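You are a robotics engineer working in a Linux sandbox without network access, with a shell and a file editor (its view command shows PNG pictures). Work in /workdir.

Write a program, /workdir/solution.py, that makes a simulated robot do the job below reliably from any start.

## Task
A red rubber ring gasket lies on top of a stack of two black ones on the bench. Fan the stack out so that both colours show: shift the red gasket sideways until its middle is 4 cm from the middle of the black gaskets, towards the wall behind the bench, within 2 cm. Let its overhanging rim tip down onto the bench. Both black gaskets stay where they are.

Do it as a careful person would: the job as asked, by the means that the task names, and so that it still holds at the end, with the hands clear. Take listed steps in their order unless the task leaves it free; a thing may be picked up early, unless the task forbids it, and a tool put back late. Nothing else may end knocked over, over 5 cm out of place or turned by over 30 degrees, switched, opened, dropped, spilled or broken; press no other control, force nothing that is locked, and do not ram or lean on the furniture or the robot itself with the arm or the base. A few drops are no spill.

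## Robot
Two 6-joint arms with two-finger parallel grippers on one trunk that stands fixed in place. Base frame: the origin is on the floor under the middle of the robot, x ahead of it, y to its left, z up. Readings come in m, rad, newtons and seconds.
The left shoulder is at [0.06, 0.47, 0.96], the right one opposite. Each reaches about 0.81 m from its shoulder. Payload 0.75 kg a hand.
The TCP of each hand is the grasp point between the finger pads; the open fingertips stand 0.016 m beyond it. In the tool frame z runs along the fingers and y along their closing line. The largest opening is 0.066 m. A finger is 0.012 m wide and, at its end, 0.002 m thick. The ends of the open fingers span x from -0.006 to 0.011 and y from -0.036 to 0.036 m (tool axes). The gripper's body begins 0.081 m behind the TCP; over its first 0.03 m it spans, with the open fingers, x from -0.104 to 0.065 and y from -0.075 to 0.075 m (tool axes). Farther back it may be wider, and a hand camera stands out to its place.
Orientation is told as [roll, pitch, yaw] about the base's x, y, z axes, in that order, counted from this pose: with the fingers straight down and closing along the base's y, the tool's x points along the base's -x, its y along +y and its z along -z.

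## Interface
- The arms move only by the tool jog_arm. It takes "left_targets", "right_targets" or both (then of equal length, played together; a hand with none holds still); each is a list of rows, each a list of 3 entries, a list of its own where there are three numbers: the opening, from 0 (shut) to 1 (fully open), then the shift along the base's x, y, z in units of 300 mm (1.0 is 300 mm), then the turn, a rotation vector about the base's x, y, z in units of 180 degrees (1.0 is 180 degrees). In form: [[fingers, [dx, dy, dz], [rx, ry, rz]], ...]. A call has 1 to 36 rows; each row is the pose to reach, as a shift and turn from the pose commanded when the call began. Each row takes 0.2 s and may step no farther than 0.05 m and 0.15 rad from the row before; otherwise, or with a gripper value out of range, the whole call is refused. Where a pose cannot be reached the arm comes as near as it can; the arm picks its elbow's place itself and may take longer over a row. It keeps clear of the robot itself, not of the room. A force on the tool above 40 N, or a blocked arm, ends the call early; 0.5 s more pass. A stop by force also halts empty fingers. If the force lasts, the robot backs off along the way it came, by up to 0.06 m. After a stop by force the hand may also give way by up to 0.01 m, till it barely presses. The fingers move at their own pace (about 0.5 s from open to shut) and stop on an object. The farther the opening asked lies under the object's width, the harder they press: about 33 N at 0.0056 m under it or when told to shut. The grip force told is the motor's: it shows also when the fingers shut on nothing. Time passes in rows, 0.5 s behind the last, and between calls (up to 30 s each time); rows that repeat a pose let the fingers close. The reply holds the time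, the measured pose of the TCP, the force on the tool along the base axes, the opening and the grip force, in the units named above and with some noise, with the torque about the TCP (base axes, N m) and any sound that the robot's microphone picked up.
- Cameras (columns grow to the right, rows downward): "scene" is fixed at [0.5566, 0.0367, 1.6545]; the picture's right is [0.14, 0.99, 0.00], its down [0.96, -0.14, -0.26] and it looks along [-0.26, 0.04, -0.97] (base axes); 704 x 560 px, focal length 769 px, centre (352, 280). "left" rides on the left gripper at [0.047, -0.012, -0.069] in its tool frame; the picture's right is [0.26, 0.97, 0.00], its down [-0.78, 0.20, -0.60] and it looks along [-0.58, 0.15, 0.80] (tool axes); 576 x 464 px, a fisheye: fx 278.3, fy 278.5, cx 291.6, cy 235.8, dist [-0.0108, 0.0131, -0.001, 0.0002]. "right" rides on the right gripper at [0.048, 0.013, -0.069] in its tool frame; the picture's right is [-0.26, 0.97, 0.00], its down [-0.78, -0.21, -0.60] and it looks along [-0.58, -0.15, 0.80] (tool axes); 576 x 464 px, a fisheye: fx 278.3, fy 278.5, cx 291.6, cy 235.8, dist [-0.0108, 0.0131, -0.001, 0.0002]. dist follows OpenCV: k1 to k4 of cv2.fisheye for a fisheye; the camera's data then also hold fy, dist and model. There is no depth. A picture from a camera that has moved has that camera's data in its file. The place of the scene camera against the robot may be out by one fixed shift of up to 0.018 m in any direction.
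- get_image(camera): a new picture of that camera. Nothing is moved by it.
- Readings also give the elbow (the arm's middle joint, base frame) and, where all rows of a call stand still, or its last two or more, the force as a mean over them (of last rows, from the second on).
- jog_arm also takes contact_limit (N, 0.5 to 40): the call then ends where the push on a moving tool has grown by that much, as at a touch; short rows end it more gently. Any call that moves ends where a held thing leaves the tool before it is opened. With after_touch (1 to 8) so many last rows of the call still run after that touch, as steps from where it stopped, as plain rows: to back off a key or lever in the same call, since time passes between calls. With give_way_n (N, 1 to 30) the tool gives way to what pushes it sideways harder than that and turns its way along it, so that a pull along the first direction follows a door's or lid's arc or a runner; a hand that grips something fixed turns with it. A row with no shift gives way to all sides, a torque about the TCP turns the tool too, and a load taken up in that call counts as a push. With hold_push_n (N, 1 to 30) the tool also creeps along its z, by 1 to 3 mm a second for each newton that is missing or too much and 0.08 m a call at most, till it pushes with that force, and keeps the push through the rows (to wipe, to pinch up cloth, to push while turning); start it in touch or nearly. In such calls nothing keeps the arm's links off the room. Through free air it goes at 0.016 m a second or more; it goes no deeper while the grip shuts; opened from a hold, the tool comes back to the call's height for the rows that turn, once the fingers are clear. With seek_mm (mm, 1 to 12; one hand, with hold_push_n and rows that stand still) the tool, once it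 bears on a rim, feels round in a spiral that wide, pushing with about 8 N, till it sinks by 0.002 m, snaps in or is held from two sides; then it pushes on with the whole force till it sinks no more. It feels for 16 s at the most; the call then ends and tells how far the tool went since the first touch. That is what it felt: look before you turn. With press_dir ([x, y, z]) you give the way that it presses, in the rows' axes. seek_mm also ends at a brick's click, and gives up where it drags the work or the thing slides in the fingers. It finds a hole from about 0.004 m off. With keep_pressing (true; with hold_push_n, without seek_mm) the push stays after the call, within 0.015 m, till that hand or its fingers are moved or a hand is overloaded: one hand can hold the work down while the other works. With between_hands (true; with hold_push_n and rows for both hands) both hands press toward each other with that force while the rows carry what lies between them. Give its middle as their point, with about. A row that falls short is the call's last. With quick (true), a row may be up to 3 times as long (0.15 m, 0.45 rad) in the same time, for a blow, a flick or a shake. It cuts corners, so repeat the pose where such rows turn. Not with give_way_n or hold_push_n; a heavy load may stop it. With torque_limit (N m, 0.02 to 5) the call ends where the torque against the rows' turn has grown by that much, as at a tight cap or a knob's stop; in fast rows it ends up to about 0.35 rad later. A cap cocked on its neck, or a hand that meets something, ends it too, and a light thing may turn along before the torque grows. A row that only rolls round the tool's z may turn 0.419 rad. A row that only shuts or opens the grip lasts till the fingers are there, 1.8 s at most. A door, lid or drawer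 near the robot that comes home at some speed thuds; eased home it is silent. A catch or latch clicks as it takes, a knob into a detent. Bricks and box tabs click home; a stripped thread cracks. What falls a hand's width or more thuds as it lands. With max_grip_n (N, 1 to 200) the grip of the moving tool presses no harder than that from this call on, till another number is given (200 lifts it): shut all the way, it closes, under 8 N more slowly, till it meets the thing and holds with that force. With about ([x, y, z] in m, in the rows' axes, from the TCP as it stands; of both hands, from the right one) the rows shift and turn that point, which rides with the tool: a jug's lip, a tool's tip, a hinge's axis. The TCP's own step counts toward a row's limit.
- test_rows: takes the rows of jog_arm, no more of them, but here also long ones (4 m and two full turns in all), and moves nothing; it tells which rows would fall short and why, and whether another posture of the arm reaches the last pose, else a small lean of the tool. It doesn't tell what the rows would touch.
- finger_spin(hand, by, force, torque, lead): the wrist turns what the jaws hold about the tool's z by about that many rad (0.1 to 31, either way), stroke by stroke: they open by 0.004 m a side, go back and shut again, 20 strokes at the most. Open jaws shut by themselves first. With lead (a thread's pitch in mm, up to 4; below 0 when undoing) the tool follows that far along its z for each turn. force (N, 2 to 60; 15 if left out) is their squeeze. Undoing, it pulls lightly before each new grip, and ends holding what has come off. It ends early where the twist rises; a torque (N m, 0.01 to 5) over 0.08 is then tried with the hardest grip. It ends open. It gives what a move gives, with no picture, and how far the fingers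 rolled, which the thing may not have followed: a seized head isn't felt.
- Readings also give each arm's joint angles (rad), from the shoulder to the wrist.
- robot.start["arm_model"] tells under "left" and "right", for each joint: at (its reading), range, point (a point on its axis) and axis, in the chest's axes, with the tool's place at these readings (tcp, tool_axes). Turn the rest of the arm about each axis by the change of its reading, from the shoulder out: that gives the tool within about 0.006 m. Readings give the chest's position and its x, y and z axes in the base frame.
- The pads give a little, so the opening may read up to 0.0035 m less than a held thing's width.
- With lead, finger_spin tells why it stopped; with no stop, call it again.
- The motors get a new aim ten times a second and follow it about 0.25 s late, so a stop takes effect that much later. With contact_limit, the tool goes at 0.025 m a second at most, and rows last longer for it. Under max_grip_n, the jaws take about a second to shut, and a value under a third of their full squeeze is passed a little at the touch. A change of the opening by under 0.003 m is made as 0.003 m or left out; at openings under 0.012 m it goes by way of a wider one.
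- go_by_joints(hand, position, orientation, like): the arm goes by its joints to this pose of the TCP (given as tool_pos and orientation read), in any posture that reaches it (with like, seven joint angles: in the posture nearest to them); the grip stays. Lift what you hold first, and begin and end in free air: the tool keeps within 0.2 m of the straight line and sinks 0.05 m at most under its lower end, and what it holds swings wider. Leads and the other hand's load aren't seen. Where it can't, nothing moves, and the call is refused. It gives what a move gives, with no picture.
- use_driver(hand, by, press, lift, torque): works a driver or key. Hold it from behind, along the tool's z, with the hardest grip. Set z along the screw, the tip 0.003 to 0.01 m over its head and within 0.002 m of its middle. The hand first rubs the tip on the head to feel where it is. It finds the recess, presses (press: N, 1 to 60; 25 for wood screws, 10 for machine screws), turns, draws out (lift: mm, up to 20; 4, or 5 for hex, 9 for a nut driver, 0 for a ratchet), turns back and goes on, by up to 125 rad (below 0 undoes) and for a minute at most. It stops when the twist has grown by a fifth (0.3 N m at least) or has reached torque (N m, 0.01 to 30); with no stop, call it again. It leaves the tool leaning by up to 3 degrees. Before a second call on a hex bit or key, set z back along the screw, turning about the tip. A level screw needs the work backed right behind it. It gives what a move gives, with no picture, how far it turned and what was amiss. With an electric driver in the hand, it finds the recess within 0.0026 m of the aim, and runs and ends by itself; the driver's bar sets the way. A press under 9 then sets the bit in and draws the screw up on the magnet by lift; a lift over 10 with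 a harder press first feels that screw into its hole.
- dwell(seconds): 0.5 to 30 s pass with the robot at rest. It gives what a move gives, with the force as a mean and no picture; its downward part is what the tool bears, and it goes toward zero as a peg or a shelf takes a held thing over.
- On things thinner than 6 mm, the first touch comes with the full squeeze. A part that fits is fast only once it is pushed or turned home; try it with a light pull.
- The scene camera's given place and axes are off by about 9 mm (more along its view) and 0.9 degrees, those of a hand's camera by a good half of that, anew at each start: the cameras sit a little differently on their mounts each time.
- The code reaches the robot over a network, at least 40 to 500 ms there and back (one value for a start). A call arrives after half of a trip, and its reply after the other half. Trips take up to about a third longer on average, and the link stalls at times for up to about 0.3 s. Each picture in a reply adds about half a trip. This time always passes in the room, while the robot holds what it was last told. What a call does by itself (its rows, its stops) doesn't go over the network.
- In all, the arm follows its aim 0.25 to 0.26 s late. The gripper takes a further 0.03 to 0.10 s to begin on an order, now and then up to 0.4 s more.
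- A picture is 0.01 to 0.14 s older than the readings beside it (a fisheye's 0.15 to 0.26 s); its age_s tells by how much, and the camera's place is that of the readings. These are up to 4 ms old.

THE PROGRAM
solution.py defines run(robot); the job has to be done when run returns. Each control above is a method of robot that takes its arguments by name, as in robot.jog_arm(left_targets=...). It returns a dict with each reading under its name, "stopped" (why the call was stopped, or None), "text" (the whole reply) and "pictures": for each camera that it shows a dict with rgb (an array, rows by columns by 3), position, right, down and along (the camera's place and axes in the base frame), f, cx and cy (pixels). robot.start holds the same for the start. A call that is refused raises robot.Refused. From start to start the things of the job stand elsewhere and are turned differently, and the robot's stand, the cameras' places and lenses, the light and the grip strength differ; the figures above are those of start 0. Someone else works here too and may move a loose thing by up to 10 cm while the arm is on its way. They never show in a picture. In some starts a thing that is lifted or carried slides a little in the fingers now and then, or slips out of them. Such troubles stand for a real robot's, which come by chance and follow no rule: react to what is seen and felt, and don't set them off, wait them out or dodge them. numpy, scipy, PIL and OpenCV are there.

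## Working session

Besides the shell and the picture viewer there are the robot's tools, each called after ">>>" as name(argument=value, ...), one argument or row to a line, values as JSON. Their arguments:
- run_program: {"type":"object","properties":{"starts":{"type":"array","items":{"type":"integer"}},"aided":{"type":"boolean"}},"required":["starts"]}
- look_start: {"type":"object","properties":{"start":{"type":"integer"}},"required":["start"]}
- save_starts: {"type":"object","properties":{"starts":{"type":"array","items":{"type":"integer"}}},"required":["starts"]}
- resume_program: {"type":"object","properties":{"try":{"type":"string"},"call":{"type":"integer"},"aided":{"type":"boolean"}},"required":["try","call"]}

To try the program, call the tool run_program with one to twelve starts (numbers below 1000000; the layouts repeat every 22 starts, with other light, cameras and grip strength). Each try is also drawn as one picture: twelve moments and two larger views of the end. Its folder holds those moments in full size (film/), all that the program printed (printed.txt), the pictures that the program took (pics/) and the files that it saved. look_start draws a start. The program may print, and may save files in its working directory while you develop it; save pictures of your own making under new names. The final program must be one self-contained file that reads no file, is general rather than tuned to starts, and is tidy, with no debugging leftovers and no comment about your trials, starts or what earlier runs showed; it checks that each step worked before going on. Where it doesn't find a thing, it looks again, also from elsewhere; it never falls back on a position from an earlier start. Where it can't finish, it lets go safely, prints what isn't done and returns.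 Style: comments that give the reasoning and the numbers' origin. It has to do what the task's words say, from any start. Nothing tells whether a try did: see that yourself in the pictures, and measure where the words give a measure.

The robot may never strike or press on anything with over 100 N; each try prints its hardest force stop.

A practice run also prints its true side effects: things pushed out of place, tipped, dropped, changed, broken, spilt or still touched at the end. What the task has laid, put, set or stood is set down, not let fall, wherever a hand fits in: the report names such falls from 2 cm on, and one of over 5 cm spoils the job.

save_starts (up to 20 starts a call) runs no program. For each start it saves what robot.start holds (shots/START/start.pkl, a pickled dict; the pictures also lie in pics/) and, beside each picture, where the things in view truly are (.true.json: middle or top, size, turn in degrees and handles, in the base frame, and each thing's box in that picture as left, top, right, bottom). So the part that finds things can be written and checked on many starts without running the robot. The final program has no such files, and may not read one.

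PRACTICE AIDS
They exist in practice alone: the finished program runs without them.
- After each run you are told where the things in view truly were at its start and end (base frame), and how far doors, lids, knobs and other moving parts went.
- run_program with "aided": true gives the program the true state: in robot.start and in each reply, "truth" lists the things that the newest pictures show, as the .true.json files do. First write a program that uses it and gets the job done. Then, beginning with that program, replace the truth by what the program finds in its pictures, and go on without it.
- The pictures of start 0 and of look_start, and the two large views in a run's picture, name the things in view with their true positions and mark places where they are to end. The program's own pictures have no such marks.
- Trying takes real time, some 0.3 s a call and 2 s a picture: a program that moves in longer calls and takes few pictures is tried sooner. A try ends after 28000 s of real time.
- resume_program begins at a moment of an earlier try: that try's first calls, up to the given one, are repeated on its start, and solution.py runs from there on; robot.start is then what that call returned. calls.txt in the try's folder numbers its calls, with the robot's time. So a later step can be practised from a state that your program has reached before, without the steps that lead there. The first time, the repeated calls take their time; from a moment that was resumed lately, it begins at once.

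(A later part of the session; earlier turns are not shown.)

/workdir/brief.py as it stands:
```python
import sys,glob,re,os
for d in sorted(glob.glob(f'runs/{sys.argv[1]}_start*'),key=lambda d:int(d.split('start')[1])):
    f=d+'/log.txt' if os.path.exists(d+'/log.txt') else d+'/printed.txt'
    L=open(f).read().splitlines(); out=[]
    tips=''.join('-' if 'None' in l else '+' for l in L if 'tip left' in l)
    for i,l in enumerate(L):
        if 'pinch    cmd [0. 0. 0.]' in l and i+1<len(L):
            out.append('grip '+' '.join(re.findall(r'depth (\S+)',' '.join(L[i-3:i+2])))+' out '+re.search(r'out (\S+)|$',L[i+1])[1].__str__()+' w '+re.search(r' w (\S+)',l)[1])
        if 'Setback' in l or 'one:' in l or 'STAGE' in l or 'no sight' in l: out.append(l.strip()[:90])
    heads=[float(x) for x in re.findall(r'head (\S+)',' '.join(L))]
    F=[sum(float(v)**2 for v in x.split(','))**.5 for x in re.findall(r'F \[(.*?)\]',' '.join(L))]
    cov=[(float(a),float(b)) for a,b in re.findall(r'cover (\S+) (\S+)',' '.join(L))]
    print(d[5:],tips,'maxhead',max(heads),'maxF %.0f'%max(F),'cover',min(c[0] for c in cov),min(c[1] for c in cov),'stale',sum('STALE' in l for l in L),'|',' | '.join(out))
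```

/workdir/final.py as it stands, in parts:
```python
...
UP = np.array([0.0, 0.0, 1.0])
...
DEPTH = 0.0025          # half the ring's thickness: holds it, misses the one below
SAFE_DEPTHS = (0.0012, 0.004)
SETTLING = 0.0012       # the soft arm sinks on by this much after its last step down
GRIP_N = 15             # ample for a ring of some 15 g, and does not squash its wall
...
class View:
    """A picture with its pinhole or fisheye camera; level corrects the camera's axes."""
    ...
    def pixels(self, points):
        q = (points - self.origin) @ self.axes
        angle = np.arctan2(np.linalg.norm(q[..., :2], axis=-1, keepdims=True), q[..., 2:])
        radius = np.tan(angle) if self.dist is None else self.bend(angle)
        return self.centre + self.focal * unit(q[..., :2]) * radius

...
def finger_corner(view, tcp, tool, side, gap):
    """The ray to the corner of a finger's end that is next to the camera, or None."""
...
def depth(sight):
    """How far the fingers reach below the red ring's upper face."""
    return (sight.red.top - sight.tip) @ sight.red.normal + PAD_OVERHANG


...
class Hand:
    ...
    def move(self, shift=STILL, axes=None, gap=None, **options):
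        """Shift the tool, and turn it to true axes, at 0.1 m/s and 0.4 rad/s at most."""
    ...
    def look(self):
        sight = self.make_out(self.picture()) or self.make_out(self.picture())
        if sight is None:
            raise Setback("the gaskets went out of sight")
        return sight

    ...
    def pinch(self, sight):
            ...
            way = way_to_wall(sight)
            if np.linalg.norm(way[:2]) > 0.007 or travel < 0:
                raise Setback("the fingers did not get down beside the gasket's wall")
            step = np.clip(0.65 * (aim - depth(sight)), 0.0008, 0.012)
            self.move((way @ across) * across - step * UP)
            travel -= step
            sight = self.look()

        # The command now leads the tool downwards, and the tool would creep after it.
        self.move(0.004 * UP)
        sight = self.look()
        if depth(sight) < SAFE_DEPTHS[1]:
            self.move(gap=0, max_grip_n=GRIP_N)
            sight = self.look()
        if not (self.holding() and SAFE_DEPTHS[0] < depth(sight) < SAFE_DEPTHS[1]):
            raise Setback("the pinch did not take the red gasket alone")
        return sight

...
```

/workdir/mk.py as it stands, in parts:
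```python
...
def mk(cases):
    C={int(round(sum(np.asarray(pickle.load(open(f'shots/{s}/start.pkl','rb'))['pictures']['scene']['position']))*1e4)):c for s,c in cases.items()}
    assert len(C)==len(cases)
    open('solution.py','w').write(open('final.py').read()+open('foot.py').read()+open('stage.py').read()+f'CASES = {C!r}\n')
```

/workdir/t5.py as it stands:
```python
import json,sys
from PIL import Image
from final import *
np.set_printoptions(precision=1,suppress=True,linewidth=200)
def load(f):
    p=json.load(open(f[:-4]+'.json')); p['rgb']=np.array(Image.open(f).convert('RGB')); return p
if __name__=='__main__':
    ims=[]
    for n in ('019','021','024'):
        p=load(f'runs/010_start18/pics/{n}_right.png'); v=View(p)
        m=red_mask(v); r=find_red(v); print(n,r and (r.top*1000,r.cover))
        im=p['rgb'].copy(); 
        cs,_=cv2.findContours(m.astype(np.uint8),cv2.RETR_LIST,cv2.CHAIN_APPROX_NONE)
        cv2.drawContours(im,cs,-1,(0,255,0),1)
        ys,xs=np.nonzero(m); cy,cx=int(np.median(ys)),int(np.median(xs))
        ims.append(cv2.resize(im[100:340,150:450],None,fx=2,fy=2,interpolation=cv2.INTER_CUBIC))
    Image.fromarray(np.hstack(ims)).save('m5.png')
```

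>>> run_program(
  starts=[110,111,112,113,114,115,116,117,118,119,120,121],
)

```text
start 110: the program ran to its end; ended at 61 s after 55 calls; force stops 0; side effects: none; picture: runs/013_start110/film.png
truly, at the start (base frame, m): flange gasket middle [0.51, 0.1, 0.913], turned 90.0 degrees; refrigeration bench top [0.448, 0.04, 0.9], turned -90.0 degrees; used pump impeller middle [0.377, -0.16, 0.907], turned 165.0 degrees; filter drier middle [0.452, 0.339, 0.911], turned -100.0 degrees; flange gasket middle [0.51, 0.1, 0.908], turned 90.0 degrees; flange gasket middle [0.51, 0.1, 0.902], turned 90.0 degrees; refrigerant valve middle [0.71, 0.269, 1.1], turned to -0.0 degrees (shut 0.0, open 90.0); ultrasonic bath timer dial middle [0.643, -0.265, 0.948], turned to -0.0 degrees (shut 0.0, open 120.0)
truly, at the end (base frame, m): flange gasket middle [0.55, 0.099, 0.91], turned 87.0 degrees; refrigeration bench top [0.448, 0.04, 0.9], turned -90.0 degrees; used pump impeller middle [0.377, -0.16, 0.907], turned 165.0 degrees; flange gasket middle [0.51, 0.1, 0.908], turned 89.0 degrees; flange gasket middle [0.51, 0.1, 0.902], turned 89.0 degrees; ultrasonic bath timer dial middle [0.643, -0.265, 0.948], turned to -0.0 degrees (shut 0.0, open 120.0); ultrasonic bath start button middle [0.654, -0.33, 0.95], slid to -0.0 (shut 0.0, open 0.003); bearings drawer middle [0.492, -0.34, 0.723], slid to 0.0 (shut 0.0, open 0.368)
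truly, parts that move: refrigerant valve turns from 0 (shut) to 90 (open) degrees: -0 at the start, -0 to -0 on the way, -0 at the end; ultrasonic bath timer dial turns from 0 (shut) to 120 (open) degrees: -0 at the start, -0 to -0 on the way, -0 at the end; ultrasonic bath start button slides from 0 (shut) to 3 (open) mm: -0 at the start, -0 to -0 on the way, -0 at the end; lab balance tare button slides from 0 (shut) to 2 (open) mm: -0 at the start, -0 to -0 on the way, -0 at the end; bearings drawer slides from 0 (shut) to 368 (open) mm: 0 at the start, 0 to 0 on the way, 0 at the end; copper drawer slides from 0 (shut) to 368 (open) mm: 0 at the start, 0 to 0 on the way, 0 at the end; vacuum valve turns from 0 (shut) to 90 (open) degrees: -0 at the start, -0 to -0 on the way, -0 at the end
Done: the red gasket lies 40 mm towards the wall from the black ones and 0 mm aside, with its rim on the bench.

start 111: the program ran to its end; ended at 76 s after 68 calls; force stops 0; side effects: none; picture: runs/013_start111/film.png
truly, at the start (base frame, m): flange gasket middle [0.46, 0.05, 0.913], turned 90.0 degrees; refrigeration bench top [0.398, -0.01, 0.9], turned -90.0 degrees; filter drier middle [0.402, 0.289, 0.911], turned -100.0 degrees; flange gasket middle [0.46, 0.05, 0.908], turned 90.0 degrees; used pump impeller middle [0.456, -0.21, 0.907], turned 165.0 degrees; refrigerant valve middle [0.66, 0.219, 1.1], turned to -0.0 degrees (shut 0.0, open 90.0); ultrasonic bath timer dial middle [0.593, -0.315, 0.948], turned to -0.0 degrees (shut 0.0, open 120.0); vacuum valve middle [0.66, 0.4, 1.122], turned to -0.0 degrees (shut 0.0, open 90.0); copper drawer middle [0.442, 0.37, 0.723], slid to 0.0 (shut 0.0, open 0.368)
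truly, at the end (base frame, m): flange gasket middle [0.502, 0.051, 0.91], turned 90.0 degrees; refrigeration bench top [0.398, -0.01, 0.9], turned -90.0 degrees; filter drier middle [0.402, 0.289, 0.911], turned -100.0 degrees; used pump impeller middle [0.456, -0.21, 0.907], turned 165.0 degrees; ultrasonic bath timer dial middle [0.593, -0.315, 0.948], turned to -0.0 degrees (shut 0.0, open 120.0); flange gasket middle [0.461, 0.051, 0.908], turned 90.0 degrees; flange gasket middle [0.462, 0.051, 0.902], turned 90.0 degrees; ultrasonic bath start button middle [0.604, -0.38, 0.95], slid to -0.0 (shut 0.0, open 0.003); bearings drawer middle [0.442, -0.39, 0.723], slid to 0.0 (shut 0.0, open 0.368); copper drawer middle [0.442, 0.37, 0.723], slid to 0.0 (shut 0.0, open 0.368); ultrasonic bath lid middle [0.728, -0.3, 1.073], turned -90.0 degrees
truly, parts that move: refrigerant valve turns from 0 (shut) to 90 (open) degrees: -0 at the start, -0 to -0 on the way, -0 at the end; ultrasonic bath timer dial turns from 0 (shut) to 120 (open) degrees: -0 at the start, -0 to -0 on the way, -0 at the end; vacuum valve turns from 0 (shut) to 90 (open) degrees: -0 at the start, -0 to -0 on the way, -0 at the end; copper drawer slides from 0 (shut) to 368 (open) mm: 0 at the start, 0 to 0 on the way, 0 at the end; ultrasonic bath start button slides from 0 (shut) to 3 (open) mm: -0 at the start, -0 to -0 on the way, -0 at the end; bearings drawer slides from 0 (shut) to 368 (open) mm: 0 at the start, 0 to 0 on the way, 0 at the end
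Setback: the arm stopped: stopped in row 3 (left hand): the held thing left the tool; the commanded pose is now the measured one.
Done: the red gasket lies 41 mm towards the wall from the black ones and 1 mm aside, with its rim on the bench.

start 112: the program ran to its end; ended at 93 s after 76 calls; force stops 0; side effects: none; picture: runs/013_start112/film.png
truly, at the start (base frame, m): flange gasket middle [0.46, 0.05, 0.913], turned 90.0 degrees; refrigeration bench top [0.398, -0.01, 0.9], turned -90.0 degrees; filter drier middle [0.402, 0.289, 0.911], turned -100.0 degrees; flange gasket middle [0.46, 0.05, 0.908], turned 90.0 degrees; flange gasket middle [0.46, 0.05, 0.902], turned 90.0 degrees; refrigerant valve middle [0.66, 0.219, 1.1], turned to -0.0 degrees (shut 0.0, open 90.0); used pump impeller middle [0.398, -0.389, 0.907], turned 165.0 degrees; copper drawer middle [0.442, 0.37, 0.723], slid to 0.0 (shut 0.0, open 0.368); ultrasonic bath timer dial middle [0.593, -0.315, 0.948], turned to -0.0 degrees (shut 0.0, open 120.0); vacuum valve middle [0.66, 0.4, 1.122], turned to -0.0 degrees (shut 0.0, open 90.0)
truly, at the end (base frame, m): flange gasket middle [0.5, 0.05, 0.91], turned 91.0 degrees; refrigeration bench top [0.398, -0.01, 0.9], turned -90.0 degrees; filter drier middle [0.402, 0.289, 0.911], turned -100.0 degrees; used pump impeller middle [0.398, -0.389, 0.907], turned 165.0 degrees; ultrasonic bath timer dial middle [0.593, -0.315, 0.948], turned to -0.0 degrees (shut 0.0, open 120.0); flange gasket middle [0.46, 0.05, 0.908], turned 91.0 degrees; flange gasket middle [0.46, 0.051, 0.902], turned 91.0 degrees; ultrasonic bath start button middle [0.604, -0.38, 0.95], slid to -0.0 (shut 0.0, open 0.003);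 copper drawer middle [0.442, 0.37, 0.723], slid to 0.0 (shut 0.0, open 0.368); bearings drawer middle [0.442, -0.39, 0.723], slid to 0.0 (shut 0.0, open 0.368)
truly, parts that move: refrigerant valve turns from 0 (shut) to 90 (open) degrees: -0 at the start, -0 to -0 on the way, -0 at the end; copper drawer slides from 0 (shut) to 368 (open) mm: 0 at the start, 0 to 0 on the way, 0 at the end; ultrasonic bath timer dial turns from 0 (shut) to 120 (open) degrees: -0 at the start, -0 to -0 on the way, -0 at the end; vacuum valve turns from 0 (shut) to 90 (open) degrees: -0 at the start, -0 to -0 on the way, -0 at the end; bearings drawer slides from 0 (shut) to 368 (open) mm: 0 at the start, 0 to 0 on the way, 0 at the end; ultrasonic bath start button slides from 0 (shut) to 3 (open) mm: -0 at the start, -0 to -0 on the way, -0 at the end
Setback: the arm stopped: stopped in row 3 (left hand): the held thing left the tool; the commanded pose is now the measured one.
Done: the red gasket lies 40 mm towards the wall from the black ones and 1 mm aside, with its rim on the bench.

start 113: the program ran to its end; ended at 57 s after 49 calls; force stops 0; side effects: none; picture: runs/013_start113/film.png
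truly, at the start (base frame, m): flange gasket middle [0.46, 0.05, 0.913], turned 90.0 degrees; refrigeration bench top [0.398, -0.01, 0.9], turned -90.0 degrees; filter drier middle [0.402, 0.289, 0.911], turned -100.0 degrees; flange gasket middle [0.46, 0.05, 0.908], turned 90.0 degrees; flange gasket middle [0.46, 0.05, 0.902], turned 90.0 degrees; used pump impeller middle [0.533, -0.21, 0.907], turned 165.0 degrees; refrigerant valve middle [0.66, 0.219, 1.1], turned to -0.0 degrees (shut 0.0, open 90.0); copper drawer middle [0.442, 0.37, 0.723], slid to 0.0 (shut 0.0, open 0.368); vacuum valve middle [0.66, 0.4, 1.122], turned to -0.0 degrees (shut 0.0, open 90.0)
truly, at the end (base frame, m): flange gasket middle [0.502, 0.05, 0.91], turned 90.0 degrees; refrigeration bench top [0.398, -0.01, 0.9], turned -90.0 degrees; filter drier middle [0.402, 0.289, 0.911], turned -100.0 degrees; used pump impeller middle [0.533, -0.21, 0.907], turned 165.0 degrees; flange gasket middle [0.46, 0.05, 0.907], turned 90.0 degrees; ultrasonic bath timer dial middle [0.593, -0.315, 0.948], turned to -0.0 degrees (shut 0.0, open 120.0); flange gasket middle [0.46, 0.05, 0.902], turned 90.0 degrees; ultrasonic bath start button middle [0.604, -0.38, 0.95], slid to -0.0 (shut 0.0, open 0.003); copper drawer middle [0.442, 0.37, 0.723], slid to 0.0 (shut 0.0, open 0.368); bearings drawer middle [0.443, -0.39, 0.723], slid to 0.0 (shut 0.0, open 0.368)
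truly, parts that move: refrigerant valve turns from 0 (shut) to 90 (open) degrees: -0 at the start, -0 to -0 on the way, -0 at the end; copper drawer slides from 0 (shut) to 368 (open) mm: 0 at the start, 0 to 0 on the way, 0 at the end; vacuum valve turns from 0 (shut) to 90 (open) degrees: -0 at the start, -0 to -0 on the way, -0 at the end; bearings drawer slides from 0 (shut) to 368 (open) mm: 0 at the start, 0 to 0 on the way, 0 at the end; ultrasonic bath timer dial turns from 0 (shut) to 120 (open) degrees: -0 at the start, -0 to -0 on the way, -0 at the end; ultrasonic bath start button slides from 0 (shut) to 3 (open) mm: -0 at the start, -0 to -0 on the way, -0 at the end
Done: the red gasket lies 42 mm towards the wall from the black ones and 2 mm aside, with its rim on the bench.

start 114: the program ran to its end; ended at 72 s after 49 calls; force stops 0; side effects: none; picture: runs/013_start114/film.png
truly, at the start (base frame, m): flange gasket middle [0.51, 0.1, 0.913], turned 90.0 degrees; refrigeration bench top [0.448, 0.04, 0.9], turned -90.0 degrees; used pump impeller middle [0.448, -0.06, 0.907], turned 165.0 degrees; filter drier middle [0.452, 0.339, 0.911], turned -100.0 degrees; flange gasket middle [0.51, 0.1, 0.908], turned 90.0 degrees; flange gasket middle [0.51, 0.1, 0.902], turned 90.0 degrees; refrigerant valve middle [0.71, 0.269, 1.1], turned to -0.0 degrees (shut 0.0, open 90.0); vacuum valve middle [0.71, 0.45, 1.122], turned to -0.0 degrees (shut 0.0, open 90.0); ultrasonic bath timer dial middle [0.643, -0.265, 0.948], turned to -0.0 degrees (shut 0.0, open 120.0)
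truly, at the end (base frame, m): flange gasket middle [0.551, 0.099, 0.91], turned 88.0 degrees; refrigeration bench top [0.448, 0.04, 0.9], turned -90.0 degrees; filter drier middle [0.452, 0.339, 0.911], turned -100.0 degrees; used pump impeller middle [0.448, -0.06, 0.907], turned 165.0 degrees; flange gasket middle [0.51, 0.1, 0.908], turned 90.0 degrees; flange gasket middle [0.51, 0.1, 0.902], turned 90.0 degrees; ultrasonic bath timer dial middle [0.643, -0.265, 0.948], turned to -0.0 degrees (shut 0.0, open 120.0); ultrasonic bath start button middle [0.654, -0.33, 0.95], slid to -0.0 (shut 0.0, open 0.003); lab balance tare button middle [0.499, -0.62, 0.961], slid to -0.0 (shut 0.0, open 0.002); bearings drawer middle [0.492, -0.34, 0.723], slid to 0.0 (shut 0.0, open 0.368)
truly, parts that move: refrigerant valve turns from 0 (shut) to 90 (open) degrees: -0 at the start, -0 to -0 on the way, -0 at the end; vacuum valve turns from 0 (shut) to 90 (open) degrees: -0 at the start, -0 to -0 on the way, -0 at the end; ultrasonic bath timer dial turns from 0 (shut) to 120 (open) degrees: -0 at the start, -0 to -0 on the way, -0 at the end; bearings drawer slides from 0 (shut) to 368 (open) mm: 0 at the start, 0 to 0 on the way, 0 at the end; copper drawer slides from 0 (shut) to 368 (open) mm: 0 at the start, 0 to 0 on the way, 0 at the end; lab balance tare button slides from 0 (shut) to 2 (open) mm: -0 at the start, -0 to -0 on the way, -0 at the end; ultrasonic bath start button slides from 0 (shut) to 3 (open) mm: -0 at the start, -0 to -0 on the way, -0 at the end
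Done: the red gasket lies 42 mm towards the wall from the black ones and 2 mm aside, with its rim on the bench.

start 115: the program ran to its end; ended at 57 s after 49 calls; force stops 0; side effects: none; picture: runs/013_start115/film.png
truly, at the start (base frame, m): flange gasket middle [0.51, 0.1, 0.913], turned 90.0 degrees; refrigeration bench top [0.448, 0.04, 0.9], turned -90.0 degrees; filter drier middle [0.452, 0.339, 0.911], turned -100.0 degrees; flange gasket middle [0.51, 0.1, 0.908], turned 90.0 degrees; flange gasket middle [0.51, 0.1, 0.902], turned 90.0 degrees; used pump impeller middle [0.486, -0.16, 0.907], turned 165.0 degrees; refrigerant valve middle [0.71, 0.269, 1.1], turned to -0.0 degrees (shut 0.0, open 90.0); vacuum valve middle [0.71, 0.45, 1.122], turned to -0.0 degrees (shut 0.0, open 90.0); copper drawer middle [0.492, 0.42, 0.723], slid to 0.0 (shut 0.0, open 0.368); ultrasonic bath timer dial middle [0.643, -0.265, 0.948], turned to -0.0 degrees (shut 0.0, open 120.0)
truly, at the end (base frame, m): flange gasket middle [0.551, 0.098, 0.91], turned 90.0 degrees; refrigeration bench top [0.448, 0.04, 0.9], turned -90.0 degrees; filter drier middle [0.452, 0.339, 0.911], turned -100.0 degrees; used pump impeller middle [0.486, -0.16, 0.907], turned 165.0 degrees; flange gasket middle [0.51, 0.1, 0.908], turned 90.0 degrees; flange gasket middle [0.51, 0.1, 0.902], turned 90.0 degrees; ultrasonic bath timer dial middle [0.643, -0.265, 0.948], turned to -0.0 degrees (shut 0.0, open 120.0); ultrasonic bath start button middle [0.654, -0.33, 0.95], slid to -0.0 (shut 0.0, open 0.003); refrigerant valve middle [0.71, 0.269, 1.1], turned to -0.0 degrees (shut 0.0, open 90.0); lab balance tare button middle [0.5, -0.62,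 0.961], slid to -0.0 (shut 0.0, open 0.002); bearings drawer middle [0.493, -0.34, 0.723], slid to 0.0 (shut 0.0, open 0.368)
truly, parts that move: refrigerant valve turns from 0 (shut) to 90 (open) degrees: -0 at the start, -0 to -0 on the way, -0 at the end; vacuum valve turns from 0 (shut) to 90 (open) degrees: -0 at the start, -0 to -0 on the way, -0 at the end; copper drawer slides from 0 (shut) to 368 (open) mm: 0 at the start, 0 to 0 on the way, 0 at the end; ultrasonic bath timer dial turns from 0 (shut) to 120 (open) degrees: -0 at the start, -0 to -0 on the way, -0 at the end; ultrasonic bath start button slides from 0 (shut) to 3 (open) mm: -0 at the start, -0 to -0 on the way, -0 at the end; bearings drawer slides from 0 (shut) to 368 (open) mm: 0 at the start, 0 to 0 on the way, 0 at the end; lab balance tare button slides from 0 (shut) to 2 (open) mm: -0 at the start, -0 to -0 on the way, -0 at the end
Done: the red gasket lies 42 mm towards the wall from the black ones and 0 mm aside, with its rim on the bench.

start 116: the program ran to its end; ended at 67 s after 57 calls; force stops 0; side effects: none; picture: runs/013_start116/film.png
truly, at the start (base frame, m): flange gasket middle [0.46, 0.05, 0.913], turned 90.0 degrees; refrigeration bench top [0.398, -0.01, 0.9], turned -90.0 degrees; filter drier middle [0.402, 0.289, 0.911], turned -100.0 degrees; used pump impeller middle [0.473, -0.21, 0.907], turned 165.0 degrees; refrigerant valve middle [0.66, 0.219, 1.1], turned to -0.0 degrees (shut 0.0, open 90.0); vacuum valve middle [0.66, 0.4, 1.122], turned to -0.0 degrees (shut 0.0, open 90.0); copper drawer middle [0.442, 0.37, 0.723], slid to 0.0 (shut 0.0, open 0.368); ultrasonic bath timer dial middle [0.593, -0.315, 0.948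], turned to -0.0 degrees (shut 0.0, open 120.0)
truly, at the end (base frame, m): flange gasket middle [0.502, 0.049, 0.91], turned 89.0 degrees; refrigeration bench top [0.398, -0.01, 0.9], turned -90.0 degrees; filter drier middle [0.402, 0.289, 0.911], turned -100.0 degrees; used pump impeller middle [0.473, -0.21, 0.907], turned 165.0 degrees; ultrasonic bath timer dial middle [0.593, -0.315, 0.948], turned to -0.0 degrees (shut 0.0, open 120.0); flange gasket middle [0.46, 0.051, 0.908], turned 90.0 degrees; flange gasket middle [0.46, 0.051, 0.902], turned 90.0 degrees; ultrasonic bath start button middle [0.604, -0.38, 0.95], slid to -0.0 (shut 0.0, open 0.003); bearings drawer middle [0.442, -0.39, 0.723], slid to 0.0 (shut 0.0, open 0.368); copper drawer middle [0.442, 0.37, 0.723], slid to 0.0 (shut 0.0, open 0.368); ultrasonic bath lid middle [0.728, -0.3, 1.073], turned -90.0 degrees; balance pan middle [0.569, -0.61, 0.993], turned -90.0 degrees
truly, parts that move: refrigerant valve turns from 0 (shut) to 90 (open) degrees: -0 at the start, -0 to -0 on the way, -0 at the end; vacuum valve turns from 0 (shut) to 90 (open) degrees: -0 at the start, -0 to -0 on the way, -0 at the end; copper drawer slides from 0 (shut) to 368 (open) mm: 0 at the start, 0 to 0 on the way, 0 at the end; ultrasonic bath timer dial turns from 0 (shut) to 120 (open) degrees: -0 at the start, -0 to -0 on the way, -0 at the end; bearings drawer slides from 0 (shut) to 368 (open) mm: 0 at the start, 0 to 0 on the way, 0 at the end; ultrasonic bath start button slides from 0 (shut) to 3 (open) mm: -0 at the start, -0 to -0 on the way, -0 at the end
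Done: the red gasket lies 43 mm towards the wall from the black ones and 2 mm aside, with its rim on the bench.

start 117: the program ran to its end; ended at 73 s after 57 calls; force stops 0; side effects: none; picture: runs/013_start117/film.png
truly, at the start (base frame, m): flange gasket middle [0.46, 0.05, 0.913], turned 90.0 degrees; refrigeration bench top [0.398, -0.01, 0.9], turned -90.0 degrees; used pump impeller middle [0.398, -0.074, 0.907], turned 165.0 degrees; filter drier middle [0.402, 0.289, 0.911], turned -100.0 degrees; flange gasket middle [0.46, 0.05, 0.908], turned 90.0 degrees; flange gasket middle [0.46, 0.05, 0.902], turned 90.0 degrees; refrigerant valve middle [0.66, 0.219, 1.1], turned to -0.0 degrees (shut 0.0, open 90.0); vacuum valve middle [0.66, 0.4, 1.122], turned to -0.0 degrees (shut 0.0, open 90.0); ultrasonic bath timer dial middle [0.593, -0.315, 0.948], turned to -0.0 degrees (shut 0.0, open 120.0)
truly, at the end (base frame, m): flange gasket middle [0.502, 0.048, 0.91], turned 90.0 degrees; refrigeration bench top [0.398, -0.01, 0.9], turned -90.0 degrees; filter drier middle [0.402, 0.289, 0.911], turned -100.0 degrees; used pump impeller middle [0.398, -0.074, 0.907], turned 165.0 degrees; ultrasonic bath timer dial middle [0.593, -0.315, 0.948], turned to -0.0 degrees (shut 0.0, open 120.0); flange gasket middle [0.46, 0.051, 0.908], turned 90.0 degrees; flange gasket middle [0.46, 0.05, 0.902], turned 90.0 degrees; ultrasonic bath start button middle [0.604, -0.38, 0.95], slid to -0.0 (shut 0.0, open 0.003); copper drawer middle [0.442, 0.37, 0.723], slid to 0.0 (shut 0.0, open 0.368); bearings drawer middle [0.443, -0.39, 0.723], slid to 0.0 (shut 0.0, open 0.368)
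truly, parts that move: refrigerant valve turns from 0 (shut) to 90 (open) degrees: -0 at the start, -0 to -0 on the way, -0 at the end; vacuum valve turns from 0 (shut) to 90 (open) degrees: -0 at the start, -0 to -0 on the way, -0 at the end; ultrasonic bath timer dial turns from 0 (shut) to 120 (open) degrees: -0 at the start, -0 to -0 on the way, -0 at the end; bearings drawer slides from 0 (shut) to 368 (open) mm: 0 at the start, 0 to 0 on the way, 0 at the end; copper drawer slides from 0 (shut) to 368 (open) mm: 0 at the start, 0 to 0 on the way, 0 at the end; ultrasonic bath start button slides from 0 (shut) to 3 (open) mm: -0 at the start, -0 to -0 on the way, -0 at the end
Done: the red gasket lies 42 mm towards the wall from the black ones and 1 mm aside, with its rim on the bench.

start 118: the program ran to its end; ended at 123 s after 78 calls; force stops 0; side effects: none; picture: runs/013_start118/film.png
truly, at the start (base frame, m): flange gasket middle [0.46, 0.05, 0.913], turned 90.0 degrees; refrigeration bench top [0.398, -0.01, 0.9], turned -90.0 degrees; filter drier middle [0.402, 0.289, 0.911], turned -100.0 degrees; flange gasket middle [0.46, 0.05, 0.908], turned 90.0 degrees; flange gasket middle [0.46, 0.05, 0.902], turned 90.0 degrees; used pump impeller middle [0.539, -0.21, 0.907], turned 165.0 degrees; refrigerant valve middle [0.66, 0.219, 1.1], turned to -0.0 degrees (shut 0.0, open 90.0); copper drawer middle [0.442, 0.37, 0.723], slid to 0.0 (shut 0.0, open 0.368); ultrasonic bath timer dial middle [0.593, -0.315, 0.948], turned to -0.0 degrees (shut 0.0, open 120.0); vacuum valve middle [0.66, 0.4, 1.122], turned to -0.0 degrees (shut 0.0, open 90.0)
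truly, at the end (base frame, m): flange gasket middle [0.502, 0.051, 0.91], turned 85.0 degrees; refrigeration bench top [0.398, -0.01, 0.9], turned -90.0 degrees; filter drier middle [0.402, 0.289, 0.911], turned -100.0 degrees; used pump impeller middle [0.539, -0.21, 0.907], turned 165.0 degrees; ultrasonic bath timer dial middle [0.593, -0.315, 0.948], turned to -0.0 degrees (shut 0.0, open 120.0); flange gasket middle [0.459, 0.051, 0.907], turned 90.0 degrees; flange gasket middle [0.459, 0.051, 0.902], turned 90.0 degrees; ultrasonic bath start button middle [0.604, -0.38, 0.95], slid to -0.0 (shut 0.0, open 0.003); refrigerant valve middle [0.66, 0.219, 1.1], turned to -0.0 degrees (shut 0.0, open 90.0); copper drawer middle [0.442, 0.37, 0.723], slid to 0.0 (shut 0.0, open 0.368); bearings drawer middle [0.442, -0.39, 0.723], slid to 0.0 (shut 0.0, open 0.368)
truly, parts that move: refrigerant valve turns from 0 (shut) to 90 (open) degrees: -0 at the start, -0 to -0 on the way, -0 at the end; copper drawer slides from 0 (shut) to 368 (open) mm: 0 at the start, 0 to 0 on the way, 0 at the end; ultrasonic bath timer dial turns from 0 (shut) to 120 (open) degrees: -0 at the start, -0 to -0 on the way, -0 at the end; vacuum valve turns from 0 (shut) to 90 (open) degrees: -0 at the start, -0 to -0 on the way, -0 at the end; bearings drawer slides from 0 (shut) to 368 (open) mm: 0 at the start, 0 to 0 on the way, 0 at the end; ultrasonic bath start button slides from 0 (shut) to 3 (open) mm: -0 at the start, -0 to -0 on the way, -0 at the end
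Setback: the arm stopped: stopped in row 3 (left hand): the held thing left the tool; the commanded pose is now the measured one.
Done: the red gasket lies 43 mm towards the wall from the black ones and 3 mm aside, with its rim on the bench.

start 119: the program ran to its end; ended at 53 s after 47 calls; force stops 0; side effects: none; picture: runs/013_start119/film.png
truly, at the start (base frame, m): flange gasket middle [0.51, 0.1, 0.913], turned 90.0 degrees; refrigeration bench top [0.448, 0.04, 0.9], turned -90.0 degrees; filter drier middle [0.452, 0.339, 0.911], turned -100.0 degrees; used pump impeller middle [0.448, -0.019, 0.907], turned 165.0 degrees; flange gasket middle [0.51, 0.1, 0.908], turned 90.0 degrees; flange gasket middle [0.51, 0.1, 0.902], turned 90.0 degrees; refrigerant valve middle [0.71, 0.269, 1.1], turned to -0.0 degrees (shut 0.0, open 90.0); copper drawer middle [0.492, 0.42, 0.723], slid to 0.0 (shut 0.0, open 0.368); vacuum valve middle [0.71, 0.45, 1.122], turned to -0.0 degrees (shut 0.0, open 90.0); ultrasonic bath timer dial middle [0.643, -0.265, 0.948], turned to -0.0 degrees (shut 0.0, open 120.0)
truly, at the end (base frame, m): flange gasket middle [0.55, 0.101, 0.91], turned 90.0 degrees; refrigeration bench top [0.448, 0.04, 0.9], turned -90.0 degrees; filter drier middle [0.452, 0.339, 0.911], turned -100.0 degrees; flange gasket middle [0.51, 0.1, 0.908], turned 90.0 degrees; flange gasket middle [0.51, 0.1, 0.902], turned 90.0 degrees; used pump impeller middle [0.448, -0.019, 0.907], turned 165.0 degrees; ultrasonic bath timer dial middle [0.643, -0.265, 0.948], turned to -0.0 degrees (shut 0.0, open 120.0); ultrasonic bath start button middle [0.654, -0.33, 0.95], slid to -0.0 (shut 0.0, open 0.003); lab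 balance tare button middle [0.5, -0.62, 0.961], slid to -0.0 (shut 0.0, open 0.002); refrigerant valve middle [0.71, 0.269, 1.1], turned to -0.0 degrees (shut 0.0, open 90.0); bearings drawer middle [0.493, -0.34, 0.723], slid to 0.0 (shut 0.0, open 0.368)
truly, parts that move: refrigerant valve turns from 0 (shut) to 90 (open) degrees: -0 at the start, -0 to -0 on the way, -0 at the end; copper drawer slides from 0 (shut) to 368 (open) mm: 0 at the start, 0 to 0 on the way, 0 at the end; vacuum valve turns from 0 (shut) to 90 (open) degrees: -0 at the start, -0 to -0 on the way, -0 at the end; ultrasonic bath timer dial turns from 0 (shut) to 120 (open) degrees: -0 at the start, -0 to -0 on the way, -0 at the end; ultrasonic bath start button slides from 0 (shut) to 3 (open) mm: -0 at the start, -0 to -0 on the way, -0 at the end; bearings drawer slides from 0 (shut) to 368 (open) mm: 0 at the start, 0 to 0 on the way, 0 at the end; lab balance tare button slides from 0 (shut) to 2 (open) mm: -0 at the start, -0 to -0 on the way, -0 at the end
Done: the red gasket lies 41 mm towards the wall from the black ones and 2 mm aside, with its rim on the bench.

start 120: the program ran to its end; ended at 66 s after 47 calls; force stops 0; side effects: none; picture: runs/013_start120/film.png
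truly, at the start (base frame, m): flange gasket middle [0.46, 0.05, 0.913], turned 90.0 degrees; refrigeration bench top [0.398, -0.01, 0.9], turned -90.0 degrees; used pump impeller middle [0.398, -0.168, 0.907], turned 165.0 degrees; flange gasket middle [0.46, 0.05, 0.908], turned 90.0 degrees; flange gasket middle [0.46, 0.05, 0.902], turned 90.0 degrees; filter drier middle [0.402, 0.289, 0.911], turned -100.0 degrees; refrigerant valve middle [0.66, 0.219, 1.1], turned to -0.0 degrees (shut 0.0, open 90.0); ultrasonic bath timer dial middle [0.593, -0.315, 0.948], turned to -0.0 degrees (shut 0.0, open 120.0); copper drawer middle [0.442, 0.37, 0.723], slid to 0.0 (shut 0.0, open 0.368); vacuum valve middle [0.66, 0.4, 1.122], turned to -0.0 degrees (shut 0.0, open 90.0)
truly, at the end (base frame, m): flange gasket middle [0.499, 0.05, 0.91], turned 85.0 degrees; refrigeration bench top [0.398, -0.01, 0.9], turned -90.0 degrees; filter drier middle [0.402, 0.289, 0.911], turned -100.0 degrees; used pump impeller middle [0.398, -0.168, 0.907], turned 165.0 degrees; flange gasket middle [0.46, 0.05, 0.908], turned 90.0 degrees; ultrasonic bath timer dial middle [0.593, -0.315, 0.948], turned to -0.0 degrees (shut 0.0, open 120.0); flange gasket middle [0.46, 0.05, 0.902], turned 90.0 degrees; ultrasonic bath start button middle [0.604, -0.38, 0.95], slid to -0.0 (shut 0.0, open 0.003); refrigerant valve middle [0.66, 0.219, 1.1], turned to -0.0 degrees (shut 0.0, open 90.0); bearings drawer middle [0.442, -0.39, 0.723], slid to 0.0 (shut 0.0, open 0.368); copper drawer middle [0.442, 0.37, 0.723], slid to 0.0 (shut 0.0, open 0.368)
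truly, parts that move: refrigerant valve turns from 0 (shut) to 90 (open) degrees: -0 at the start, -0 to -0 on the way, -0 at the end; ultrasonic bath timer dial turns from 0 (shut) to 120 (open) degrees: -0 at the start, -0 to -0 on the way, -0 at the end; copper drawer slides from 0 (shut) to 368 (open) mm: 0 at the start, 0 to 0 on the way, 0 at the end; vacuum valve turns from 0 (shut) to 90 (open) degrees: -0 at the start, -0 to -0 on the way, -0 at the end; bearings drawer slides from 0 (shut) to 368 (open) mm: 0 at the start, 0 to 0 on the way, 0 at the end; lab balance tare button slides from 0 (shut) to 2 (open) mm: -0 at the start, -0 to -0 on the way, -0 at the end; ultrasonic bath start button slides from 0 (shut) to 3 (open) mm: -0 at the start, -0 to -0 on the way, -0 at the end
Done: the red gasket lies 39 mm towards the wall from the black ones and 0 mm aside, with its rim on the bench.

start 121: the program ran to its end; ended at 59 s after 47 calls; force stops 0; side effects: none; picture: runs/013_start121/film.png
truly, at the start (base frame, m): flange gasket middle [0.51, 0.1, 0.913], turned 90.0 degrees; refrigeration bench top [0.448, 0.04, 0.9], turned -90.0 degrees; used pump impeller middle [0.513, -0.16, 0.907], turned 165.0 degrees; filter drier middle [0.452, 0.339, 0.911], turned -100.0 degrees; flange gasket middle [0.51, 0.1, 0.908], turned 90.0 degrees; flange gasket middle [0.51, 0.1, 0.902], turned 90.0 degrees; refrigerant valve middle [0.71, 0.269, 1.1], turned to -0.0 degrees (shut 0.0, open 90.0); ultrasonic bath timer dial middle [0.643, -0.265, 0.948], turned to -0.0 degrees (shut 0.0, open 120.0)
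truly, at the end (base frame, m): flange gasket middle [0.551, 0.098, 0.91], turned 88.0 degrees; refrigeration bench top [0.448, 0.04, 0.9], turned -90.0 degrees; filter drier middle [0.452, 0.339, 0.911], turned -100.0 degrees; used pump impeller middle [0.513, -0.16, 0.907], turned 165.0 degrees; flange gasket middle [0.51, 0.1, 0.908], turned 90.0 degrees; flange gasket middle [0.51, 0.1, 0.902], turned 90.0 degrees; ultrasonic bath timer dial middle [0.643, -0.265, 0.948], turned to -0.0 degrees (shut 0.0, open 120.0); ultrasonic bath start button middle [0.654, -0.33, 0.95], slid to -0.0 (shut 0.0, open 0.003); refrigerant valve middle [0.71, 0.269, 1.1], turned to -0.0 degrees (shut 0.0, open 90.0); bearings drawer middle [0.492, -0.34, 0.723], slid to 0.0 (shut 0.0, open 0.368); balance pan middle [0.62, -0.56, 0.993], turned -90.0 degrees
truly, parts that move: refrigerant valve turns from 0 (shut) to 90 (open) degrees: -0 at the start, -0 to -0 on the way, -0 at the end; ultrasonic bath timer dial turns from 0 (shut) to 120 (open) degrees: -0 at the start, -0 to -0 on the way, -0 at the end; ultrasonic bath start button slides from 0 (shut) to 3 (open) mm: -0 at the start, -0 to -0 on the way, -0 at the end; lab balance tare button slides from 0 (shut) to 2 (open) mm: -0 at the start, -0 to -0 on the way, -0 at the end; bearings drawer slides from 0 (shut) to 368 (open) mm: 0 at the start, 0 to 0 on the way, 0 at the end; copper drawer slides from 0 (shut) to 368 (open) mm: 0 at the start, 0 to 0 on the way, 0 at the end; vacuum valve turns from 0 (shut) to 90 (open) degrees: -0 at the start, -0 to -0 on the way, -0 at the end
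Done: the red gasket lies 42 mm towards the wall from the black ones and 3 mm aside, with its rim on the bench.
```

```bash
cd /workdir && python brief.py 013 | sed -E 's/\| Done.*//; s/Setback: the arm stopped[^|]*/SLIP /' | cut -c1-200; for s in 111 112 118; do echo "=== $s"; sed -E 's/ +/ /g; s/ F \[[^]]*\]//; s/ black \[[^]]*\]//' runs/013_start$s/log.txt | grep -B5 "Setback" | cut -c1-130 | head -5;  sed -E 's/ +/ /g' runs/013_start$s/log.txt | grep -A7 "Setback" | grep depth | head -1 | cut -c1-100; done
```

```text
013_start110 +--++ maxhead 9.1 maxF 23 cover 0.81 0.35 stale 0 | grip 0.91 2.01 2.18 out -1.3 w 0.0137 
013_start111 +-+++ maxhead 8.9 maxF 25 cover 0.75 0.31 stale 1 | grip 1.48 2.44 out None w 0.0 | SLIP | grip 1.61 2.55 3.17 out -0.9 w 0.0143 
013_start112 -+-+++ maxhead 12.1 maxF 22 cover 0.74 0.36 stale 0 | grip 0.87 1.51 1.60 out 0.3 w 0.0138 | SLIP | grip 0.97 1.92 2.10 out 0.9 w 0.0135 
013_start113 ++- maxhead 7.3 maxF 25 cover 0.78 0.38 stale 0 | grip 1.92 2.93 2.61 out -1.4 w 0.0144 
013_start114 ++- maxhead 10.4 maxF 24 cover 0.74 0.35 stale 0 | grip 2.26 3.35 3.72 out -2.9 w 0.0143 
013_start115 -+-++ maxhead 8.8 maxF 24 cover 0.83 0.32 stale 0 | grip 0.98 1.84 2.41 out -0.7 w 0.0141 
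013_start116 -++++ maxhead 12.4 maxF 26 cover 0.67 0.39 stale 0 | no sight | grip 1.22 2.51 2.76 out -2.4 w 0.0145 
013_start117 -+++- maxhead 11.0 maxF 27 cover 0.78 0.38 stale 0 | no sight | grip 1.02 2.02 2.20 out -3.1 w 0.0144 
013_start118 ++++ maxhead 11.5 maxF 23 cover 0.75 0.32 stale 0 | grip 1.11 2.43 2.50 out 0.9 w 0.0141 | SLIP | grip 1.64 2.30 1.84 out -0.3 w 0.0137 
013_start119 +++ maxhead 8.1 maxF 21 cover 0.81 0.38 stale 0 | grip 1.04 1.78 1.75 out -1.6 w 0.0135 
013_start120 ++- maxhead 8.4 maxF 22 cover 0.75 0.32 stale 1 | grip 1.11 2.16 2.18 out -2.4 w 0.0141 
013_start121 +++ maxhead 6.3 maxF 26 cover 0.81 0.39 stale 0 | grip 1.73 2.98 3.92 out -1.5 w 0.014 
=== 111
 19.1 l pinch cmd [-0.3 -0.3 -1.4] got [ 0.2 0.3 -2.1] w 0.03 0.1 
 depth 1.48 out 0.8 across 0.4 off [ 0.1 -0.2] head -0.5 below -0.5 n [-0.1 0.4] cover 0.79 0.36 
 20.8 l pinch cmd [0. 0. 4.] got [-1.1 0.9 -0.6] w 0.03 0.2 
 depth 2.44 out -0.8 across 0.4 off [ 0.1 -0.2] head -0.5 below -0.5 n [-0. 0.4] cover 0.76 0.31 
 23.3 l pinch cmd [0. 0. 0.] got [ 0.3 -2.5 2. ] w 0.0 2.1 stopped in row 3 (left hand): the held thing left the tool; the command
 depth -71.98 out -97.2 across -39.8 off [0.6 0.2] head -0.6 below -0.6 n [-0.2 0. ] black [465.9 58
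=== 112
 29.6 l pinch cmd [0. 0. 0.] got [ 0. -0.1 -0.1] w 0.0138 12.7 
 depth 1.60 out 0.3 across -0.3 off [0.5 0.3] head -0.7 below -0.7 n [-0.5 0.5] cover 0.74 0.44 
 31.6 l shift cmd [ 0.3 -0.4 3. ] got [-0.2 0.2 0.2] w 0.0138 12.0 
 depth 1.56 out 0.3 across -0.3 off [0.2 0.4] head -0.7 below -0.7 n [-0.6 0.4] cover 0.75 0.43 
 34.3 l shift cmd [ 0.3 -0.4 3. ] got [-1.2 -1.1 2.5] w 0.0 25.9 stopped in row 3 (left hand): the held thing left the tool; the c
 depth -82.01 out -104.9 across -38.5 off [-0.6 -0.8] head -1.1 below -1.1 n [-0.5 0. ] black [456.9
=== 118
 42.5 l shift cmd [ 8. -0.2 1.7] got [ 6.9 -2.1 8.2] w 0.0141 13.4 
 depth 2.50 out 1.0 across -0.3 off [ 6.9 -1.2] head 11.5 below 11.5 n [0.1 0.4] cover 0.85 0.36 
 45.2 l shift cmd [ 8. 0.3 -5. ] got [ 7.8 0.7 -6. ] w 0.0141 13.4 
 depth 2.57 out 1.0 across -0.3 off [15. -1.2] head 5.1 below 5.2 n [0.2 0.2] cover 0.85 0.40 
 48.6 l shift cmd [ 8. 0.4 -0.1] got [7.8 0. 0. ] w 0.0 12.2 stopped in row 3 (left hand): the held thing left the tool; the comma
 depth -78.00 out -102.3 across -47.6 off [18.6 -1.1] head 0.1 below 0.1 n [-0.1 -0.5] black [460.5 
```

```bash
cd /workdir && cat > t8.py <<'E'
import glob,re
from t5 import *
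import final
def tool_of(P):
    # the hand's pose from its camera, with the mount of the task text
    M=np.array([[0.26,0.97,0.0],[-0.78,0.20,-0.60],[-0.58,0.15,0.80]]).T
    M=Rotation.from_matrix(M).as_matrix()
    v=View(P); tool=v.axes@M.T
    return v,v.origin-tool@np.array([0.047,-0.012,-0.069]),tool
def open_pics(d):
    L=open(d+'/calls.txt').read().splitlines()
    return L
if __name__=='__main__':
    ims=[]
    for d in sorted(glob.glob('runs/013*')):
        L=open(d+'/log.txt').read().splitlines()
        pics=[p for p in sorted(glob.glob(d+'/pics/*_left.png'))]
        tips=[l for l in L if 'tip left' in l]
        n=0
        for l in L:
            if 'tip left' in l: n+=1
            if 'pinch' in l: break
        cand=list(zip(pics[:n],tips[:n]))+[(pics[-1],tips[-1])]
        for p,t in cand:
            if 'None' not in t: continue
            P=load(p); v,tcp,tool=tool_of(P)
            res=[finger_corner(v,tcp,tool,s,0.066) is not None for s in (-1,1)]
            c=v.pixels(tcp+tool@[0.006,0,0.016]).astype(int)
            im=P['rgb'][c[1]-65:c[1]+65,c[0]-170:c[0]+170].copy()
            cv2.putText(im,p[14:17]+' '+p[-12:-9]+str([int(r) for r in res]),(90,125),0,0.5,(0,255,0),1)
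            ims.append(im)
    while len(ims)%4: ims.append(0*ims[0])
    Image.fromarray(np.vstack([np.hstack(ims[i:i+4]) for i in range(0,len(ims),4)])).save('m7.png')
E
python t8.py
```

```text
(no output)
```

View /workdir/m7.png

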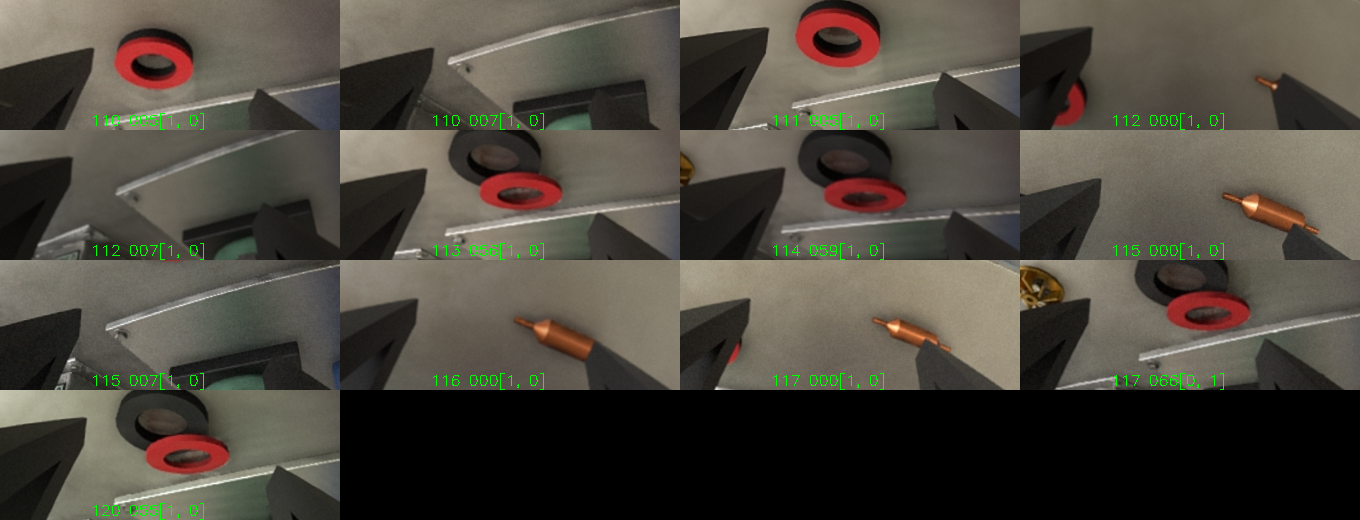

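```bash
cd /workdir && cp final.py final_v2.py && python - <<'E'
s=open('final.py').read()
def rep(old,new):
    global s
    assert s.count(old)==1,old
    s=s.replace(old,new)
rep('''        # The command now leads the tool downwards, and the tool would creep after it.
        self.move(0.004 * UP)
        sight = self.look()
''','''        # The command now leads the tool downwards, and the tool would creep on after it:
        # take the lead back, and give it again for a moment while the fingers are too high.
        self.move(0.004 * UP)
        sight = self.look()
        for _ in range(3):
            if depth(sight) > FIRM_DEPTH:
                break
            self.move(-0.004 * UP)
            self.move(0.004 * UP)
            sight = self.look()
''')
rep('''SAFE_DEPTHS = (0.0012, 0.004)
''','''FIRM_DEPTH = 0.0021     # with less, the ring's own weight can lever it out of the pinch
SAFE_DEPTHS = (0.0012, 0.004)   # some hold at all; 1 mm short of the black ring
''')
open('final.py','w').write(s)
E
cat final.py foot.py > solution.py; python -c "import solution"
```

```text
(no output)
```

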